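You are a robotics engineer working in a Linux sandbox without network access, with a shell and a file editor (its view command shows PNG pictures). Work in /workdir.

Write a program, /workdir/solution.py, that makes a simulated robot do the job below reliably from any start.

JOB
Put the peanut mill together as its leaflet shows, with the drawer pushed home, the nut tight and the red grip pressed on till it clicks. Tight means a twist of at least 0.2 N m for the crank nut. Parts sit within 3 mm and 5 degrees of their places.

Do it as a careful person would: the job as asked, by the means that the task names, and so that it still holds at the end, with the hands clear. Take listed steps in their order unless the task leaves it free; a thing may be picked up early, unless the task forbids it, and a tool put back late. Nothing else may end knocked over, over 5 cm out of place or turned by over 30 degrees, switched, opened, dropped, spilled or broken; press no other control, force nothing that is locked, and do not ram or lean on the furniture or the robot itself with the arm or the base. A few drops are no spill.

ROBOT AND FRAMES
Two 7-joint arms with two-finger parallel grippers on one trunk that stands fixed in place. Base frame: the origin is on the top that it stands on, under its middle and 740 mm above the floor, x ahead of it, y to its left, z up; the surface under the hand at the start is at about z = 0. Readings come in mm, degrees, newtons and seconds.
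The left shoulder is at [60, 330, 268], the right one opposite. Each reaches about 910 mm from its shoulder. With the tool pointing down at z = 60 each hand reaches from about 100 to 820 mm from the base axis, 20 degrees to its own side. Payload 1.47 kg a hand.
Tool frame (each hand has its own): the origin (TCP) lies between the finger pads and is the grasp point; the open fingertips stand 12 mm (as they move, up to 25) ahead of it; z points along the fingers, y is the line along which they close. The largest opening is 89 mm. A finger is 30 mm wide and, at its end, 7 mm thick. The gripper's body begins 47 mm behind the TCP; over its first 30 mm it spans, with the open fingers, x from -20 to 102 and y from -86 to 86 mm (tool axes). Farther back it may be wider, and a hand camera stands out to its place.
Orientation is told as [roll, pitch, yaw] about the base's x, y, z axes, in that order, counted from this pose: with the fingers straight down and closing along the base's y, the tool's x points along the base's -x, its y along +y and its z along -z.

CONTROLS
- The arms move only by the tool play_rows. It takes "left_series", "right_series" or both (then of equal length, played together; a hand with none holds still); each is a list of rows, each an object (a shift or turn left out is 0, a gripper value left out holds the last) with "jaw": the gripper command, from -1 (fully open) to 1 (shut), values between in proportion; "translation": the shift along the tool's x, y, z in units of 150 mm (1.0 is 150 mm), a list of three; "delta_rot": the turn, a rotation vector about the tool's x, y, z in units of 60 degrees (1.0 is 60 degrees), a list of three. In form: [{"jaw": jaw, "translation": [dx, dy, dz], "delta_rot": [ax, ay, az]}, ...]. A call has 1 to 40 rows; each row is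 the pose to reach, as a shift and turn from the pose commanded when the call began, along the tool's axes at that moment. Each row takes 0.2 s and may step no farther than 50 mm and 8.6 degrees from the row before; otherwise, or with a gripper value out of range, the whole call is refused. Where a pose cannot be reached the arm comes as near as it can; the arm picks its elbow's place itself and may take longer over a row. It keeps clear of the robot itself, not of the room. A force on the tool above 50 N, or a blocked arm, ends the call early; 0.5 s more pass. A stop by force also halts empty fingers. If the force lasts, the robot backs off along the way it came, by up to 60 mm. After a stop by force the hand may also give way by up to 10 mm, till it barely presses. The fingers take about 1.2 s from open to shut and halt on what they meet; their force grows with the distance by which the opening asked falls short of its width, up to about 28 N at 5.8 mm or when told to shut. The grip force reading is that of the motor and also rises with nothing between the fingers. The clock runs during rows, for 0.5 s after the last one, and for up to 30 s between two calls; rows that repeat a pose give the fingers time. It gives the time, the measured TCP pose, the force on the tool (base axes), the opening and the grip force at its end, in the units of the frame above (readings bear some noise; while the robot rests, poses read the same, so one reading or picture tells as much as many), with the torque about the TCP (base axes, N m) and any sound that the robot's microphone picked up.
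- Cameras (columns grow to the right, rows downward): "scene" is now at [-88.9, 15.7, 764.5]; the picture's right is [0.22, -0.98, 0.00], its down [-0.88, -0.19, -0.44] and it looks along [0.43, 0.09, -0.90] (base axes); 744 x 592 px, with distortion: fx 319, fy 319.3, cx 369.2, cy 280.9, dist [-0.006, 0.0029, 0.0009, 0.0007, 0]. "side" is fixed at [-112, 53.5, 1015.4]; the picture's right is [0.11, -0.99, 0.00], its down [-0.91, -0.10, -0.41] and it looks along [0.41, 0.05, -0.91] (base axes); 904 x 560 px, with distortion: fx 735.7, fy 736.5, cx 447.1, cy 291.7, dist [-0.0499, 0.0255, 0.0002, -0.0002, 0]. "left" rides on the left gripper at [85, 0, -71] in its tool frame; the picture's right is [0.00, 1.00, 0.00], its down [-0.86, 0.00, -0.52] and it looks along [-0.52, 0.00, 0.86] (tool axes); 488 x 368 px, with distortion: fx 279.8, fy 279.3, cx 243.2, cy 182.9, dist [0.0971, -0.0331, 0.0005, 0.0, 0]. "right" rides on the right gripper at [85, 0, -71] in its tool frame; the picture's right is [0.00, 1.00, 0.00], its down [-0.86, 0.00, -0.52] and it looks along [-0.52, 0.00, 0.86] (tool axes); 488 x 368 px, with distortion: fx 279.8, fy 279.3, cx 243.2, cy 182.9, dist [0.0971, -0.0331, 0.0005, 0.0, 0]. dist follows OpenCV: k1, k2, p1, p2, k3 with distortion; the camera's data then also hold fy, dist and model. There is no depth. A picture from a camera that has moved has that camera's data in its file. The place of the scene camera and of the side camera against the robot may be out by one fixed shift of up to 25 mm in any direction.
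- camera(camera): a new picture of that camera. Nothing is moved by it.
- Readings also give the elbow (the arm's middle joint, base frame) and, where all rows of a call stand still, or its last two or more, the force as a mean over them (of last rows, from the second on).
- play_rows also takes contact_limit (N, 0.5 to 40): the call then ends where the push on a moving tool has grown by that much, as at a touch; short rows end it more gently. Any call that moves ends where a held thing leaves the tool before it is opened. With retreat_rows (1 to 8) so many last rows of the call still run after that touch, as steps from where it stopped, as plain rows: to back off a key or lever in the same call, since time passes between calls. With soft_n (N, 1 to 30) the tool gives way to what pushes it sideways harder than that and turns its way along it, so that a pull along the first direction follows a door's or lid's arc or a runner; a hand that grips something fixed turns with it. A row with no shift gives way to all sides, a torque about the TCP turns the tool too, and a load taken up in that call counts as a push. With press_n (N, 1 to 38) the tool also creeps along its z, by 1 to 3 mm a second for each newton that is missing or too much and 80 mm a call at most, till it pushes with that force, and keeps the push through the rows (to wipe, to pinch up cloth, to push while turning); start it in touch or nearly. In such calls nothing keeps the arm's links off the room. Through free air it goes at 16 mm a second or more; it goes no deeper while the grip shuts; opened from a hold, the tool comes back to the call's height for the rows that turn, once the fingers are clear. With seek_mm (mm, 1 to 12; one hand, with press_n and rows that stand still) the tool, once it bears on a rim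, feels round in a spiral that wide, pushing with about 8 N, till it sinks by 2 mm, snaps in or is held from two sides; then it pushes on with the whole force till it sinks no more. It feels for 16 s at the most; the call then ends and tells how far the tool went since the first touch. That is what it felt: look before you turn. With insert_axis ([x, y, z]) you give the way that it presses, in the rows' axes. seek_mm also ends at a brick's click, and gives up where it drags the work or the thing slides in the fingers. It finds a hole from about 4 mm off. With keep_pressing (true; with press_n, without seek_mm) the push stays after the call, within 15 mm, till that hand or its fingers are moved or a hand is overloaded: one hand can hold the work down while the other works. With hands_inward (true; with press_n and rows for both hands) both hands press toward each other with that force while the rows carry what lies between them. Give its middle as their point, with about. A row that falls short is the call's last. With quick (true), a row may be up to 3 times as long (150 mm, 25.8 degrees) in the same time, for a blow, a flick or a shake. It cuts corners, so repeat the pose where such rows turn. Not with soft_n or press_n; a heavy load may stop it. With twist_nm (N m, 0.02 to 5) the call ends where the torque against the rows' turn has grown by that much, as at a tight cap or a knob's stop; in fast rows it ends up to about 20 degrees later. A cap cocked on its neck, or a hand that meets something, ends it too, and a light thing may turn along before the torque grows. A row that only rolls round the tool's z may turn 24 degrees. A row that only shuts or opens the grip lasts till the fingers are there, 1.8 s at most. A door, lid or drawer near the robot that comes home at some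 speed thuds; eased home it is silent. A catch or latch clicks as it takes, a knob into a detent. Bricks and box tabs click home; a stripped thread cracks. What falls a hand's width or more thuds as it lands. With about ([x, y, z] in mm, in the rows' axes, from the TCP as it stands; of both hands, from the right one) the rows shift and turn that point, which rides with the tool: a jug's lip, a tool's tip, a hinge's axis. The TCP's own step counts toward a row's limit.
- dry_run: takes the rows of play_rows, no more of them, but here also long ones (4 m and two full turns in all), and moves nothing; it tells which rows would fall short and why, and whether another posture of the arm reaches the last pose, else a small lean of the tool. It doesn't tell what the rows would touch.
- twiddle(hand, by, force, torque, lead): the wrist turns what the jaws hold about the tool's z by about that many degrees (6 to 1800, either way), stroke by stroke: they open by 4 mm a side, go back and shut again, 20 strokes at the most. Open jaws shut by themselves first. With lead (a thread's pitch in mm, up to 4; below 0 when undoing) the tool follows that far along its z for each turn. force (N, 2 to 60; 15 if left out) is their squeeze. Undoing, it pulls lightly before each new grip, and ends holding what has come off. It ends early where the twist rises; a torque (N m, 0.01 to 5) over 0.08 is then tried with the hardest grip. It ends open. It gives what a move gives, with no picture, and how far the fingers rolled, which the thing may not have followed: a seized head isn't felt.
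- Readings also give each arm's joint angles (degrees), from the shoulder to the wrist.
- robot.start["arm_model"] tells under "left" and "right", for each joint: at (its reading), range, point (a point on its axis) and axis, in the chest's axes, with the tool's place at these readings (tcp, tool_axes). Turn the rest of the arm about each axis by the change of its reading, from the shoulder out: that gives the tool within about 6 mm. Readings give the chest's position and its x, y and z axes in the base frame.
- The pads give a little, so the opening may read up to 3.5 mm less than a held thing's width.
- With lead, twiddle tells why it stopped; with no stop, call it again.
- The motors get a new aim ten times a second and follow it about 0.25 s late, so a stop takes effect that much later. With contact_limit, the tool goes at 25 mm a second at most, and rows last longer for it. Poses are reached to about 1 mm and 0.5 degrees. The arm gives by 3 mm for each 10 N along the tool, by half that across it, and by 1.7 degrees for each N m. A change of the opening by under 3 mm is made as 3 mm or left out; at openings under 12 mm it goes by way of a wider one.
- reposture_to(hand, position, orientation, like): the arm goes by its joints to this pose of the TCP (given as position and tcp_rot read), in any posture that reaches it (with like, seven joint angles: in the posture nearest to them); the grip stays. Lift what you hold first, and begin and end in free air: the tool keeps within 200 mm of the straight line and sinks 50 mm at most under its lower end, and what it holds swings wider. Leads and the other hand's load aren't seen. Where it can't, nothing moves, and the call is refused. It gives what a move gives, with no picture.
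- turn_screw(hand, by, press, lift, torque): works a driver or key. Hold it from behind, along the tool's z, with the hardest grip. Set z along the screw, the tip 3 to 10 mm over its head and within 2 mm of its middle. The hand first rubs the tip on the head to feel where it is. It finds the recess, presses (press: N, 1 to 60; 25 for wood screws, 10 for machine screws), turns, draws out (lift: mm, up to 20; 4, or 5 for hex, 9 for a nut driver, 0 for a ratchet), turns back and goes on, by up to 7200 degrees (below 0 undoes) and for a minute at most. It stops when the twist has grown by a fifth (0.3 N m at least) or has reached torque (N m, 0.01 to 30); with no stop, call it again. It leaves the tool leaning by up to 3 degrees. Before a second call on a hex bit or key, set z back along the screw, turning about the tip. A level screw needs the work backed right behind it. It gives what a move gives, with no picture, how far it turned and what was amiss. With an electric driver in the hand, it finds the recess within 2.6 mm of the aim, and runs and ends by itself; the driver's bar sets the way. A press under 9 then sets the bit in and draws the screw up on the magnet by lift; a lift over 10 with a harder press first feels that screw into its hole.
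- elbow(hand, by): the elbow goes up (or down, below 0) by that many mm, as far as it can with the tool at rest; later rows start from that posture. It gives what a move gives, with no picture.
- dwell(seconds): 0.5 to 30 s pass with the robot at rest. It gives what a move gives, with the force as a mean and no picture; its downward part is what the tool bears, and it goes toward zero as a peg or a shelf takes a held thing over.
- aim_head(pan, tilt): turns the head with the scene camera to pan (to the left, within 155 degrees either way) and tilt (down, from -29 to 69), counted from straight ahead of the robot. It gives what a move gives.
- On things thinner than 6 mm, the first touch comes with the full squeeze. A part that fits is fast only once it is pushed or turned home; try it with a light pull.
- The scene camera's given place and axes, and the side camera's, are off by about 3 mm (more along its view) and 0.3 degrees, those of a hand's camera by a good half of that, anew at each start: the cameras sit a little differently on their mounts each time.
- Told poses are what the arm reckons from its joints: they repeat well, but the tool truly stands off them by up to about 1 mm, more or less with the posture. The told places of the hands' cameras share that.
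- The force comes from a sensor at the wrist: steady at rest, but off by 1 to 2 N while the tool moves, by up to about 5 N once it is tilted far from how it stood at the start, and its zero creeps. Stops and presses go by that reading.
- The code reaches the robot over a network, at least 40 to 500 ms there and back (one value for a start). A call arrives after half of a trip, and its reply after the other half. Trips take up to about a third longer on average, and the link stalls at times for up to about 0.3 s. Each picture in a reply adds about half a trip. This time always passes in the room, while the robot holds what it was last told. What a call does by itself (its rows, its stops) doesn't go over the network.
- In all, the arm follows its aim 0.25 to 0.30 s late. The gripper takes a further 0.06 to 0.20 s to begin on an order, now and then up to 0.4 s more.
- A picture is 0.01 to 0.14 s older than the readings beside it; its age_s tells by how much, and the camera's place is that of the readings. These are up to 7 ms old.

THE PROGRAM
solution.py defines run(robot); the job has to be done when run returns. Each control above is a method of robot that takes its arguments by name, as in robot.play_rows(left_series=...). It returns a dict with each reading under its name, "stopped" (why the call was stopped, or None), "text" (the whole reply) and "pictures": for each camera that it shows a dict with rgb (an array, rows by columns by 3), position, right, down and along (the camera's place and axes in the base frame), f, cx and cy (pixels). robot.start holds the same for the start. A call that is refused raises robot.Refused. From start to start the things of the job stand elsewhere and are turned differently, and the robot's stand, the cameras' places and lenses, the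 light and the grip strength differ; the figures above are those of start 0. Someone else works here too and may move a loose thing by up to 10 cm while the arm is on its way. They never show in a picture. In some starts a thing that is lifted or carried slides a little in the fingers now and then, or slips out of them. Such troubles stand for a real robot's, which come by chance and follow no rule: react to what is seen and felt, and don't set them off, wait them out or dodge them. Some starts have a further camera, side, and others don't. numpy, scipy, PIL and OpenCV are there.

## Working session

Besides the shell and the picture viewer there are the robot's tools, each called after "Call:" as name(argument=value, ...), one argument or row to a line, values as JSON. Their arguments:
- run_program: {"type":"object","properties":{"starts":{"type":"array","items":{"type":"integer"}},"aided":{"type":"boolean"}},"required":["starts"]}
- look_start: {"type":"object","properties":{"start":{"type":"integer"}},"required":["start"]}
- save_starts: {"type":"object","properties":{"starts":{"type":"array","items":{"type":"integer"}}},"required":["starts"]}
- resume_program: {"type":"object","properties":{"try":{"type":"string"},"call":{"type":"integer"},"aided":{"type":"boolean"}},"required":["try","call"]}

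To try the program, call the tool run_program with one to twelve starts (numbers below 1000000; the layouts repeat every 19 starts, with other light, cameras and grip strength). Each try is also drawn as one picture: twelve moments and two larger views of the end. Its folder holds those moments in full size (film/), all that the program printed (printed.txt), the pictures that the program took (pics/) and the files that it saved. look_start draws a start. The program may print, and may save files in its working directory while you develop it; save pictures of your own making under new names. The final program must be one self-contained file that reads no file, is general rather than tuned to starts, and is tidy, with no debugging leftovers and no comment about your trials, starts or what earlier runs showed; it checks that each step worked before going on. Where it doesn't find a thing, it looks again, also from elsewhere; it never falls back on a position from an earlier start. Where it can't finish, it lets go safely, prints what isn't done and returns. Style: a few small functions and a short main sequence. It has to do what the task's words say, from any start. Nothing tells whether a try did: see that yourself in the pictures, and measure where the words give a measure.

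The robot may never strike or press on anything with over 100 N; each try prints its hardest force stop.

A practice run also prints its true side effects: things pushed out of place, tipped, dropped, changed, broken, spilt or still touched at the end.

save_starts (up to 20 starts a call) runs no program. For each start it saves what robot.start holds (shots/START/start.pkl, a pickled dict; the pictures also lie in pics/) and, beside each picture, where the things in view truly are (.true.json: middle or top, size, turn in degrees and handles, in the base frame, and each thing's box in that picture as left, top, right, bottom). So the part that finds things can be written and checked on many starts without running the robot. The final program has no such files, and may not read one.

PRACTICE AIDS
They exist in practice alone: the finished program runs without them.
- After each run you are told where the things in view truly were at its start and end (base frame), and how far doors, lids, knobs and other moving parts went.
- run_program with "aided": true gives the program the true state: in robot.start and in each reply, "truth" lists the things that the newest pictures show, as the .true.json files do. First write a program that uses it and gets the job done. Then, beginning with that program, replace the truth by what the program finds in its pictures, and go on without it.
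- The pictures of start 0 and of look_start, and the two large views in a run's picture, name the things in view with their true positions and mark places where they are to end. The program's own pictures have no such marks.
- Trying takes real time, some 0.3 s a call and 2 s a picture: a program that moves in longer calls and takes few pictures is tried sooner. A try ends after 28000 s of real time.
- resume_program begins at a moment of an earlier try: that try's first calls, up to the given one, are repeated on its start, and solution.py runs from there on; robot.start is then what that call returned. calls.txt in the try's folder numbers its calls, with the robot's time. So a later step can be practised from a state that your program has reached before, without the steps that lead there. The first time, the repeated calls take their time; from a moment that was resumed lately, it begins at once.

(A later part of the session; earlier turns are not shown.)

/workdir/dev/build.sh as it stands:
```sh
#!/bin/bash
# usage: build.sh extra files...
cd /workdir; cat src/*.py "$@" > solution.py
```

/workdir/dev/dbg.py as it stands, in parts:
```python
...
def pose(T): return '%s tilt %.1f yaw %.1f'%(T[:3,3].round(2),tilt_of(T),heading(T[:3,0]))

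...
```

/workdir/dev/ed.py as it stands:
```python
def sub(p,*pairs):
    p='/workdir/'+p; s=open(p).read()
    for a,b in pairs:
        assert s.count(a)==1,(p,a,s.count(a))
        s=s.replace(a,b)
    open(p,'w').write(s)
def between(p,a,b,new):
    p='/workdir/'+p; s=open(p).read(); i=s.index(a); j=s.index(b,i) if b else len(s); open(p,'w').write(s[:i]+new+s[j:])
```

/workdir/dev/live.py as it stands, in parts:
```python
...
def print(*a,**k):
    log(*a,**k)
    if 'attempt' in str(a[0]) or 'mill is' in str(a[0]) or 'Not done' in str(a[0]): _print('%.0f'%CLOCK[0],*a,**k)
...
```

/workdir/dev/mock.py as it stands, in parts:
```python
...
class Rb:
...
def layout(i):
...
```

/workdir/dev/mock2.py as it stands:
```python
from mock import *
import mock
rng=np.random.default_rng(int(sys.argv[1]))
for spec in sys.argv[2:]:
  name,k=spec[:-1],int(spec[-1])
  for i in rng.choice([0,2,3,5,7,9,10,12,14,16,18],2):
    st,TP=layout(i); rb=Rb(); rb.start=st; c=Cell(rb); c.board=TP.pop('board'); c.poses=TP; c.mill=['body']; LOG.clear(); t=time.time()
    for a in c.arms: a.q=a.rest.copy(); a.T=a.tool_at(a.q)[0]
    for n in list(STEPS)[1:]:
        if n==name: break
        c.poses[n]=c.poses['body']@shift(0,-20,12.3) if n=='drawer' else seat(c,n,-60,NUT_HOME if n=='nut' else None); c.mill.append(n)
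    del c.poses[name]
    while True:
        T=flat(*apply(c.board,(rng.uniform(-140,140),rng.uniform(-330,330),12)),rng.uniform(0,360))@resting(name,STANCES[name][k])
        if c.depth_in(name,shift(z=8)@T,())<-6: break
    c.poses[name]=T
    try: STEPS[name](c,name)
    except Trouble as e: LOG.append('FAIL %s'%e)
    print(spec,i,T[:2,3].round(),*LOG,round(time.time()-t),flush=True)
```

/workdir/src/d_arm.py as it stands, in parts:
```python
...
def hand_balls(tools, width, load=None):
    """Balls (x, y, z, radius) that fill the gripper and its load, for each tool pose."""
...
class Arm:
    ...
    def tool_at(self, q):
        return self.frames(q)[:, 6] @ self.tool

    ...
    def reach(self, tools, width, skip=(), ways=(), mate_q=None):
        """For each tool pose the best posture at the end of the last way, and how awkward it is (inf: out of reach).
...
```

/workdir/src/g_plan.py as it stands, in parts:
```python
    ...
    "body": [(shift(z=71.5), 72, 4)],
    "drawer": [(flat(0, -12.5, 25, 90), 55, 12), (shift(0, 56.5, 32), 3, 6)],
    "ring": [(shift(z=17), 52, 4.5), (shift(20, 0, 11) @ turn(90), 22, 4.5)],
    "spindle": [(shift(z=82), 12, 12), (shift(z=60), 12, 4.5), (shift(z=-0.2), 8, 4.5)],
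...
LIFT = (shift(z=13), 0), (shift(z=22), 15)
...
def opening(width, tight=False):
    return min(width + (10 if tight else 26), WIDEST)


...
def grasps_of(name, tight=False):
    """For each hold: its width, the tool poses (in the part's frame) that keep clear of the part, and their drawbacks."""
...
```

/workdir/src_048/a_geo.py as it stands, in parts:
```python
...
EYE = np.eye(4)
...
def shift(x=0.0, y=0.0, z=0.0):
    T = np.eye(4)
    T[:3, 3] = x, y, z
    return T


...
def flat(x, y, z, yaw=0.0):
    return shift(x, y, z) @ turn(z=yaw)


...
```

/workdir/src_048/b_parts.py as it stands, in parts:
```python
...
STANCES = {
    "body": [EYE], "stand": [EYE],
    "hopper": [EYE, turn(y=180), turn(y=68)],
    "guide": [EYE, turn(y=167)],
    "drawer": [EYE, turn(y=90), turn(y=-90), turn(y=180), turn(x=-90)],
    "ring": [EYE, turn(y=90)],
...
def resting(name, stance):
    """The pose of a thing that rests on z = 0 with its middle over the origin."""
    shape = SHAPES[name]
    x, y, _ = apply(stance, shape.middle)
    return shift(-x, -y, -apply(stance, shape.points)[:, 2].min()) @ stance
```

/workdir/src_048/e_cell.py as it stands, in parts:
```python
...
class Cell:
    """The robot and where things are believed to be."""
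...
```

```bash
cd /workdir; cat dev/mock.py; cat dev/live.sh; cat dev/v.sh; ls runs | tail -20
```

```text
"""kinematic mock: checks the planning on the layouts"""
import base,json,os,traceback
from base import *
class Rb:
    class Refused(Exception): pass
def layout(i):
    st=pickle.load(open(f'/workdir/shots/{i}/start.pkl','rb')); TP={}
    for f in glob.glob(f'/workdir/shots/{i}/pics/*.true.json'): TP.update(truth_poses(json.load(open(f))['things']))
    for j in (i,i+19):
        if os.path.exists(f'/workdir/v/det{j}.pkl'):
            b,res=pickle.load(open(f'/workdir/v/det{j}.pkl','rb')); TP.setdefault('board',b)
            for n,r in res.items():
                if n=='stand' and r[1]>.28 or n!='stand' and (n not in TP or tilt_of(TP[n])>3): TP[n]=r[0]
    return st,TP
LOG=[]; EXP=[0,0,0]
def call(self,control,**k):
    self.cell.heard+='snap'; r={'stopped':None,'text':'click',self.side+'_moment':[0,0,0]}
    if control=='reposture_to':
        a=np.linspace(self.q,k['like'],12); self.q=np.array(k['like'])
        if self.held:
            p=(self.tool_at(a)@self.held[1])[:,:3,3]; d=norm(np.diff(p,axis=0)); EXP[0]+=d.sum(); EXP[1]+=d[p[1:,2]>100].sum(); EXP[2]+=1
    if control=='play_rows':
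        rows=k[self.side+'_series'] if len([x for x in k if 'series' in x])==1 else [{}]; T0=self.T
        if 'jaw' in rows[-1]:
            self.width=(1-rows[-1]['jaw'])/2*WIDEST
            if self.width<1: self.width=getattr(self,'expect',27.5)
        else:
            for row in rows[3::4]+rows[-1:]:
                G=T0@shift(*np.array(row.get('translation',[0,0,0]))*150)@turn(*np.array(row.get('delta_rot',[0,0,0]))*60)
                q,ok=self.solve(G[None],self.q[None],30); self.q=q[0]
                if not ok[0] or abs(self.q[6])>175: LOG.append('SHORT(%s)'%self.q.round()); break
        self.twist=.35*(abs(rows[-1].get('delta_rot',[0,0,0])[2]*60-8)<.01)
        if k.get('twist_nm') and abs(rows[-1]['delta_rot'][2])>.7: r['stopped']='twist' if k.get('press_n') else None; r[self.side+'_moment']=[0,0,.3]
    self.T=self.tool_at(self.q)[0]
    return r
Arm.call=call; Arm.dry_run=lambda s,g,*a:LOG.append('[room%.0f]'%r) or '' if a[0]<99 and (r:=s.gaps(s.solve(g[None],s.q[None])[0],s.width)[1][0])<10 else ''; Cell.look=lambda c,a:None
base.match=lambda cell,name,T,views,doubt,blur=3:(T,.6)
_low=base.sink
base.sink=lambda arm:arm.line(shift(z=SEATS[arm.held[0]][1]-height(arm))@arm.T)
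base.fit=lambda shape,T,*a,**k:(T,.6,100)
base.check_hold=lambda *a:None
_take=base.clasp
def take(cell,name,arm,g,w,j,q):
    arm.expect=w; LOG.append('%s:%s%.0f/%.0f'%(name[:3],arm.side[0],tilt_of(cell.poses[name]@g@DOWN),tilt_of(g@DOWN))); _take(cell,name,arm,g,w,j,q); arm.expect=27.5
base.clasp=take
_sd=base.set_down
def sd(cell,arm,goals):
    n=arm.held[0]; _sd(cell,arm,goals); T=cell.poses[n]; T=cell.poses[n]=shift(z=12-apply(T,SHAPES[n].points)[:,2].min())@T; LOG.append('t%.0f'%tilt_of(T))
    if n in TIPPED and 20<tilt_of(T)<78: cell.poses[n]=flat(*T[:2,3],12,heading(T[:,0]))
    LOG.append('>(%.0f,%.0f)'%tuple(cell.poses[n][:2,3]))
base.set_down=sd
_lg=base.let_go
def lg(cell,arm):
    n=arm.held[0]; _lg(cell,arm)
    if n in SEATS and norm((cell.poses[n]-seat(cell,n,0))[:3,3])<12: cell.poses[n][2,3]=12+SEATS[n][1]
base.let_go=lg
_p=base.push
base.push=lambda *a:_p(*a)+4
_rp=base.roomy_pose
def rp(c):
    T=_rp(c); m=inv(c.poses['body'])@T
    if not np.allclose(m,EYE): LOG.append('body+%.0fmm%.0f'%(norm(m[:3,3]),turn_of(m)[2]))
    return T
base.roomy_pose=rp
_t=base.team
def team(cell,yaws):
    p=_t(cell,yaws); LOG.append('team%s'%('%.0f%s'%(p[0],p[1].side[0]) if p else None)); return p
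base.team=team
if __name__=='__main__':
  for i in map(int,sys.argv[1:]):
    st,TP=layout(i); rb=Rb(); rb.start=st; c=Cell(rb); c.board=TP.pop('board'); c.poses=TP; c.mill=['body']; LOG.clear(); t=time.time()
    for a in c.arms: a.line(shift(-20,0,235-a.T[2,3])@a.T)
    try:
        for n,f in list(STEPS.items())[1:]: check_mill(c); f(c,n); c.mill.append(n)
        point_crank(c,None)
        for a in c.arms: a.park()
    except Trouble as e: LOG.append('FAIL %s in %s'%(e,[f.name for f in traceback.extract_tb(e.__traceback__)][1:]))
    print(i,*LOG,round(time.time()-t),np.round(EXP),flush=True); EXP[:]=0,0,0
#!/bin/bash
# live.sh [run_dir tag [until] [attempts]]: builds the debugging program, to start over or to resume
cd /workdir; dev/build.sh dev/truth.py dev/dbg.py dev/live.py
if [ -n "$1" ]; then f=$(ls -t runs/$1/s_$2*.pkl | head -1); t=$(echo $f | sed 's/.*_\([0-9.]*\)\.pkl/\1/')
sed -i "s#^RESUME=None#RESUME='/workdir/$f'; UNTIL='$3'; ATTEMPTS=${4:-2}#" solution.py
echo $f call $(awk -v t=$t '$2+0<=t+0.05 && $4!="camera" {n=$1} END{print n}' runs/$1/calls.txt); fi
python -m pyflakes solution.py 2>/dev/null | head; python -c "import ast;ast.parse(open('solution.py').read())"
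#!/bin/bash
# filtered log: hides routine lines
d=${1:-$(ls -dt /workdir/runs/*/ | head -1)}; d=/workdir/runs/$(basename $d)
python3 - $d <<'P'
import sys,re
for l in open(sys.argv[1]+'/log.txt'):
    l=l.rstrip(); w=l.split()
    v=[abs(float(x)) for x in re.findall(r'-?\d+\.\d*',l.split('[',1)[1])] if '[' in l else [0]
    if len(w)<2: continue
    if w[1]=='confirm' and float(w[3])>=.31 and max(v)<2.5: continue
    if w[1]=='hold' and float(w[3])>=.3 and max(v[:3])<2.5 and max(v[3:]+[0])<6: continue
    if w[1]=='width' and abs(float(w[2])-float(w[3]))<2.5: continue
    if w[1]=='search' and float(w[3])>.31: continue
    if w[1]=='roll' and 'STOP' not in l and ('{}' in l and w[2]!='8' or 'press_n\': 12' in l or w[2]=='8' and float(re.findall(r'M \[.*, (.*)\]',l)[0])<.25): continue
    if w[1]=='STOPPED' and l.endswith('None') or len(w)>2 and w[2].startswith('[') and 'tilt' in l and w[1] not in('->',): continue
    if w[1] in('team','survey') or w[1]=='DONE' and w[3]=='True' or w[1:3]==['crank','share'] and float(w[3])>.31: continue
    print(re.sub(' +',' ',l)[:190])
P
043_start84
043_start90
043_start92
044_start90
045_start84
046_start84
047_start90
048_start100
048_start101
048_start102
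048_start103
048_start79
048_start93
048_start94
048_start95
048_start96
048_start97
048_start98
048_start99
049_start98
```

```bash
cd /workdir; cp -r src src_049; cd dev; python - <<'P'
from ed import *
sub('src/g_plan.py',('''    "drawer": [(flat(0, -12.5, 25, 90), 55, 12), (shift(0, 56.5, 32), 3, 6)],
''','''    "drawer": [(flat(0, -12.5, 25, 90), 55, 12), (shift(0, 56.5, 32), 3, 6),
               *[(shift(x, -34.5, 40.5), 7, 1) for x in (-31.5, 31.5)]],
'''))
P
cat base.py | head -30; python - <<'P'
from base import *
for w,t,d in grasps_of('drawer'):
    print(w,len(t),sorted({tuple(np.round(x[:3,2],1)) for x in t}))
P
```

```text
import sys,pickle,glob,time
exec(''.join(open(f).read() for f in sorted(glob.glob('/workdir/src/*.py'))))
exec(open('/workdir/dev/truth.py').read())
np.set_printoptions(precision=2,suppress=True,linewidth=170)
RUNS=(0,2,3,4,5,8,12,13,14,15,16,17)
def overlay(v,sh,T,size=380,color=(0,255,0)):
    P,D=sh.edges(apply(inv(T),v.T[:3,3])); uv=v.project(apply(T,P)); c=(uv.min(0)+uv.max(0))/2
    half=max((uv.max(0)-uv.min(0)).max()/2+6,20); S=size/(2*half)
    M=np.array([[S,0,-(c[0]-half)*S],[0,S,-(c[1]-half)*S]])
    im=cv2.warpAffine(v.rgb[:,:,::-1],M,(size,size),flags=cv2.INTER_CUBIC); im=(255*(im/255.)**0.7).astype(np.uint8)
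    for p in uv@M[:,:2].T+M[:,2]: cv2.circle(im,(int(round(p[0]*8)),int(round(p[1]*8))),7,color,-1,cv2.LINE_AA,3)
    return im
def sheet(ims,cols,name='/workdir/v/m.png'):
    ims=list(ims)
    while len(ims)%cols: ims.append(ims[0]*0)
    cv2.imwrite(name,np.vstack([np.hstack(ims[k:k+cols]) for k in range(0,len(ims),cols)]))
def load_view(run,name,lens=EYE):
    import json
    from PIL import Image
    p=json.load(open(f'/workdir/runs/{run}/pics/{name}.json')); p['rgb']=np.array(Image.open(f'/workdir/runs/{run}/pics/{name}.png').convert('RGB'))
    return View(p,lens)
def load_cell(run,tag,layout=None):
    class Rb:
        class Refused(Exception): pass
    layout=int(run.split('start')[1])%19 if layout is None else layout
    rb=Rb(); rb.start=pickle.load(open(f'/workdir/shots/{layout}/start.pkl','rb')); c=Cell(rb)
    c.poses,c.board,c.mill,st=pickle.load(open(sorted(glob.glob(f'/workdir/runs/{run}/s_{tag}*'))[0],'rb'))
    for a,x in zip(c.arms,st): a.lens,a.held,a.helping,a.grip=x
    return c
def pose(T): return '%s tilt %.1f yaw %.1f'%(T[:3,3].round(1),tilt_of(T),heading(T[:3,0]))
55 22 [(np.float64(0.0), np.float64(-0.7), np.float64(-0.7)), (np.float64(0.0), np.float64(-0.5), np.float64(-0.9)), (np.float64(0.0), np.float64(-0.5), np.float64(0.9)), (np.float64(0.0), np.float64(-0.3), np.float64(-1.0)), (np.float64(0.0), np.float64(-0.3), np.float64(1.0)), (np.float64(0.0), np.float64(0.0), np.float64(-1.0)), (np.float64(0.0), np.float64(0.0), np.float64(1.0)), (np.float64(0.0), np.float64(0.3), np.float64(-1.0)), (np.float64(0.0), np.float64(0.3), np.float64(1.0))]
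3 18 [(np.float64(-0.7), np.float64(0.0), np.float64(-0.7)), (np.float64(-0.5), np.float64(0.0), np.float64(-0.9)), (np.float64(-0.3), np.float64(0.0), np.float64(-1.0)), (np.float64(0.0), np.float64(0.0), np.float64(-1.0)), (np.float64(0.3), np.float64(0.0), np.float64(-1.0)), (np.float64(0.5), np.float64(0.0), np.float64(-0.9)), (np.float64(0.7), np.float64(0.0), np.float64(-0.7))]
7 24 [(np.float64(0.5), np.float64(0.0), np.float64(-0.9)), (np.float64(0.7), np.float64(0.0), np.float64(-0.7)), (np.float64(0.9), np.float64(0.0), np.float64(-0.5)), (np.float64(1.0), np.float64(0.0), np.float64(-0.3)), (np.float64(1.0), np.float64(0.0), np.float64(0.0))]
7 24 [(np.float64(-1.0), np.float64(0.0), np.float64(-0.3)), (np.float64(-1.0), np.float64(0.0), np.float64(0.0)), (np.float64(-0.9), np.float64(0.0), np.float64(-0.5)), (np.float64(-0.7), np.float64(0.0), np.float64(-0.7)), (np.float64(-0.5), np.float64(0.0), np.float64(-0.9))]
```

```bash
cd /workdir/dev; (timeout 550 python mock2.py 1 drawer1 drawer2 > /tmp/m2.txt 2>&1 &); timeout 500 python - <<'P'
from mock import *
st,TP=layout(9); rb=Rb(); rb.start=st; c=Cell(rb); c.board=TP.pop('board'); c.poses={'body':TP['body']}; c.mill=['body']
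for a in c.arms: a.q=a.rest.copy(); a.T=a.tool_at(a.q)[0]
print(pose(c.poses['body']))
for yaw in (0,90,180,270):
    c.poses['drawer']=flat(400,-200,12,yaw)@resting('drawer',STANCES['drawer'][1])
    for w,g,d in grasps_of('drawer'):
        tools=c.poses['drawer']@g
        k=np.flatnonzero((tools[:,2,2]<-.3)&(np.abs(tools[:,2,1])<.5))
        gap=c.gap(hand_balls(tools[k],w),('drawer',)) if len(k) else []
        print(yaw,w,len(k),gap,[a.reach(tools[k],opening(w),('drawer',),(*LIFT,(EYE,60)))[1] for a in c.arms] if len(k) else '')
P
sleep 100; cat /tmp/m2.txt
```

```text
[360.   0.  12.] tilt 0.0 yaw -90.0
0 55 0 [] 
0 3 6 [  2.09  -4.55  15.59  -7.52 -14.33 -19.27] [array([inf, inf, inf, inf, inf, inf]), array([inf, inf, inf, inf, inf, inf])]
0 7 24 [ 5.67 50.41 42.86 63.09 59.09 55.09 64.24 62.17 60.1  65.3  65.3  65.3  65.3  65.3  65.3  62.71 54.92 47.12 34.6  26.66 18.71 12.39  4.84 -9.05] [array([ inf,  inf,  inf,  inf,  inf,  inf,  inf,  inf,  inf, 1.97, 1.97, 1.98, 2.29, 2.3 , 2.31,  inf,  inf,  inf,  inf,  inf,  inf,  inf,  inf,  inf]), array([ inf, 3.66, 4.19, 3.78, 3.74, 3.71, 3.88, 3.97, 4.05, 1.39, 1.39, 1.39, 2.85, 2.89, 2.93, 1.39, 1.4 , 1.4 , 1.47, 1.49, 1.52,  inf,  inf,  inf])]
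0 7 0 [] 
90 55 0 [] 
90 3 6 [ -2.66  -8.09   5.4  -19.03 -25.63 -21.25] [array([ inf,  inf, 3.26,  inf,  inf,  inf]), array([ inf,  inf, 3.54,  inf,  inf,  inf])]
90 7 24 [13.4  47.79 41.17 63.09 59.09 55.09 64.24 62.17 60.1  65.3  65.3  65.3  65.3  65.3  65.3  64.24 61.83 58.51 34.91 30.64 27.13  8.84  6.24  4.25] [array([2.4 , 2.13, 2.14, 1.87, 1.88, 1.88, 1.75, 1.75, 1.75, 2.34, 2.32, 2.31, 1.79, 1.78, 1.77, 2.18, 2.16, 2.15, 2.04, 2.03, 2.02, 2.3 , 2.68, 3.2 ]), array([2.57, 2.32, 2.33, 2.19, 2.2 , 2.21, 2.06, 2.07, 2.08, 1.7 , 1.7 , 1.7 , 1.9 , 1.91, 1.92, 1.67, 1.67, 1.68, 1.7 , 1.7 , 1.7 , 2.12, 2.5 , 3.18])]
90 7 0 [] 
180 55 0 [] 
180 3 6 [ 19.93  13.    15.59  14.35 -14.33 -21.25] [array([inf, inf, inf, inf, inf, inf]), array([inf, inf, inf, inf, inf, inf])]
180 7 24 [53.93 61.94 56.28 63.09 59.09 55.09 64.24 62.17 60.1  65.3  65.3  65.3  65.3  65.3  65.3  64.24 62.17 60.1  63.09 59.09 55.09 60.87 55.21 19.79] [array([ inf, 2.24, 2.74, 2.06, 2.07, 2.08, 1.91, 1.91, 1.92, 2.17, 2.17, 2.16, 1.84, 1.84, 1.84, 2.08, 2.07, 2.07, 2.01, 2.  , 2.  , 1.96, 2.19,  inf]), array([ inf,  inf,  inf, 2.51, 2.67, 3.98, 1.71, 1.76, 1.81, 2.21, 2.2 , 2.18, 1.51, 1.51, 1.52, 2.21, 2.25, 2.29, 2.79, 2.95, 3.98,  inf,  inf,  inf])]
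180 7 0 [] 
270 55 0 [] 
270 3 6 [ 19.93  13.    15.59  14.35 -14.33 -21.25] [array([inf, inf, inf, inf, inf, inf]), array([2.26, 2.37, 2.06, 1.58,  inf,  inf])]
270 7 24 [53.93 61.94 56.28 63.09 59.09 55.09 64.24 62.17 60.1  65.3  65.3  65.3  65.3  65.3  65.3  64.24 62.17 60.1  63.09 59.09 55.09 60.87 55.21 19.79] [array([ inf,  inf,  inf,  inf,  inf,  inf, 2.72, 2.78,  inf, 1.75, 1.76, 1.77, 2.37, 2.4 , 2.42, 1.95, 2.  ,  inf,  inf,  inf,  inf,  inf,  inf,  inf]), array([2.23, 1.99, 1.99, 1.94, 1.94, 1.94, 1.84, 1.85, 1.86, 1.9 , 1.9 , 1.89, 1.69, 1.7 , 1.71, 1.81, 1.8 , 1.79, 1.66, 1.65, 1.64, 1.52, 1.51, 1.47])]
270 7 0 [] 
drawer1 9 [ 476. -229.] dra:r30/60 t0 >(311,210) dra:r0/0 5
drawer1 9 [308. 144.] dra:l60/30 2
drawer2 9 [ 466. -307.] dra:r30/60 t0 >(310,211) dra:r0/0 4
drawer2 9 [444.   6.] dra:l30/60 t0 >(279,180) dra:r0/0 8
```

```bash
cd /workdir; awk 'length > 120 {print FILENAME":"FNR": "$0}' src/*.py; python -m black --version; python -m flake8 --version; python -m pyflakes --version; python -m pycodestyle --version
```

```text
src/b_parts.py:10:     "hopper": Shape(Lathe((26.8, 0), (30.8, 0), (30.8, 12.8), (50, 46.6), (50, 56), (47.3, 56), (47.3, 46.8), (26.8, 12.8))),
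src/b_parts.py:11:     "guide": Shape(Lathe((50.8, 0), (54.6, 0), (54.6, 10.5), (43.7, 10.5), (43.7, 7), (50.8, 7)), tube(7.6, 11.6, 7, 20.7),
src/b_parts.py:16:                     Lathe((0, 38), (3.9, 38), (3.9, 49.3), (8.8, 49.3), (8.8, 56.5), (0, 56.5), at=shift(z=22) @ turn(90))),
src/b_parts.py:22:     "grip": Shape(Lathe((3.8, 0), (10.6, 0), (10.6, 16.7), (13.9, 23.3), (13.9, 30.2), (7.7, 36), (0, 36), (0, 16), (3.8, 16))),
src/c_vis.py:14:         self.told[:3, :3] = Rotation.from_matrix(np.array([picture[k] for k in ("right", "down", "along")]).T).as_matrix()
src/c_vis.py:41:             cv2.circle(self.shade, [int(c) for c in pixel.round()], int(self.f[0] * radius / depth * 1.15 + 2), depth, -1)
src/c_vis.py:73:         maps = np.array([cv2.dilate(strength * np.exp(-(wrap(angle - 22.5 * k, 180) / 22) ** 2), disc) for k in range(8)])
src/c_vis.py:138:             points, ways = np.vstack([apply(T, p) for T, p, _ in drawn]), np.vstack([w @ T[:3, :3].T for T, _, w in drawn])
src/d_arm.py:127:         """The clearance of the arm and its load (name, pose in the tool's frame), and that from the controller's limits."""
src/d_arm.py:135:                 np.minimum(ball_gap(moving[:, 8:], links[:, :7] + OWN_ROOM), ball_gap(moving, their_links[:, :8] + MATE_ROOM)))
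src/d_arm.py:143:         A way (move, back) leads from the pose by a move in the room, and back along the tool; from 50 back, the fingers are open.
src/d_arm.py:160:             worst[k] = np.maximum(worst[k], 8 / np.clip(gap, 1, 15) + 12 / np.clip(spare, 1, 25) + np.maximum(0, 10 - room) / 2.5)
src/d_arm.py:172:         seen = max((fit(FINGERS, T, [view], (4, 4, 6, 0.01, 0.01, 0.01), 2.5, view.T) for T in starts), key=lambda f: f[1])[0]
src/d_arm.py:238:         """Postures at several heights along the way; after the first attempt also some with the tool upright, and some at random."""
src/d_arm.py:247:         upright = [(pan, lean, 0, 125 - lean, 0, 55, ends[:, 6].mean()) for pan in range(-50, 71, 20) for lean in (-20, 10, 40)]
src/d_arm.py:282:         reply = self.call("reposture_to", hand=self.side, position=list(T[:3, 3]), orientation=list(angles), like=list(q))
src/e_cell.py:48:         The room is the leaflet, walls, shelves and screens. With (part, "margin") skipped, the balls may graze the board and leaflet.
src/e_cell.py:57:         gap = np.min([room - 4 + 1e3 * ("room" in skip), z, outside(self.off_board(points), z - BOARD_TOP)], 0) + 2 * graze
src/e_cell.py:76:         options = np.array(list(itertools.product((distance, distance - 40), range(0, 360, 20), pitch + np.arange(-24, 49, 12))))
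src/e_cell.py:78:         wish = (distance - options[:, 0]) / 40 + np.abs(options[:, 2] - pitch) / 12 + np.maximum(0, 170 - tools[:, 2, 3]) / 10
src/f_find.py:90:         found += [(T, odds * share) for T, share in level + [f for T, _ in level[:2] for f in leaning(cell, name, T, views)]]
src/f_find.py:126:     views = glances(cell, [((x, side * y, BOARD_TOP), yaw and side * yaw, 18, 320) for side in (1, -1) for x, y, yaw in SURVEY])
src/g_plan.py:38:     """For each hold: its width, the tool poses (in the part's frame) that keep clear of the part, and their drawbacks."""
src/g_plan.py:47:         for jaws, back, margin in (width, 0, -3), (width + 9, 0, 2), *[(opening(width, tight), back, 1.5) for back in (0, 25)]:
src/g_plan.py:56:     return 4 * np.abs(1 + tools[..., 2, 2]) ** 0.75 + 2 * np.maximum(0, -tools[..., 2, 0]) + 50 * np.maximum(0, tools[..., 2, 2] - 0.2)
src/g_plan.py:60:     """How best to take a part so that it can be brought to one of the goals: (arm, grasp, width, opening, posture) or None.
src/g_plan.py:184:     return np.array([flat(*spot, yaw) @ resting(name, stance) for spot in spots[np.argsort(score)[:6]] for yaw in ALL_ROUND])
src/g_plan.py:214:     """Takes aside the nearest loose part that may keep the hand from the named one at that pose; False if there is none."""
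src/g_plan.py:216:     gaps = {n: SHAPES[n].gap(apply(inv(T), hull)).min() for n, T in cell.poses.items() if n in SEATS and n not in (name, *cell.mill)}
src/h_steps.py:11: PROBES = [(0, 0)] + [(r * np.cos(a), r * np.sin(a)) for r, n in ((1.1, 6), (2.2, 10)) for a in np.arange(n) * 2 * np.pi / n]
src/h_steps.py:77:             if steer(arm, shift(*probe) @ seat(cell, name, yaw, stop), step, contact_limit=6 if name == "grip" else 3)["stopped"]:
src/h_steps.py:140:                 and all(SHAPES["body"].gap(apply(inv(T), others)).min() > 6 for T in way) and suits_drawer(cell, way[-1], 19)):
src/h_steps.py:218:         views = glances(cell, [(apply(body, (0, -50, 40)), heading(body[:, 1]) + aside, 10, 220) for aside in (-50, 50)])
src/i_crank.py:11:     return flat(x, y, BOARD_TOP + SEATS["crank"][1] - 15.5 * beneath, heading(crank[:, 0])) @ shift(fingertip(8) - 10) @ turn(y=90) @ DOWN
src/i_crank.py:71:     return Shape(*SHAPES["crank"].solids, *[Lathe(*SHAPES[name].solids[0].profile, at=places[name]) for name in mounted])
src/i_crank.py:80:         T, share, _ = best_of(fit(shape, seat(cell, "crank", yaw + a) @ droop, views, (2, 2, 1, 2, 2, 4)) for a in angles)
src/i_crank.py:96:     cost, arm, posture, k = min((rollable(arm, tools, angle, width + 20, TOP) for arm in cell.arms), key=lambda plan: plan[0])
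src/i_crank.py:220:         idle = regrip_nut(cell, arm, min(across + np.array([-180, 0, 180]), key=lambda a: max(back - a, a + 48 - forth)))
src/j_main.py:8:         worker.call("play_rows", **{worker.side + "_series": [{"translation": [0, 0, down / 150]} for down, _ in series],
python3.13: No module named black
python3.13: No module named flake8
python3.13: No module named pyflakes
python3.13: No module named pycodestyle
```

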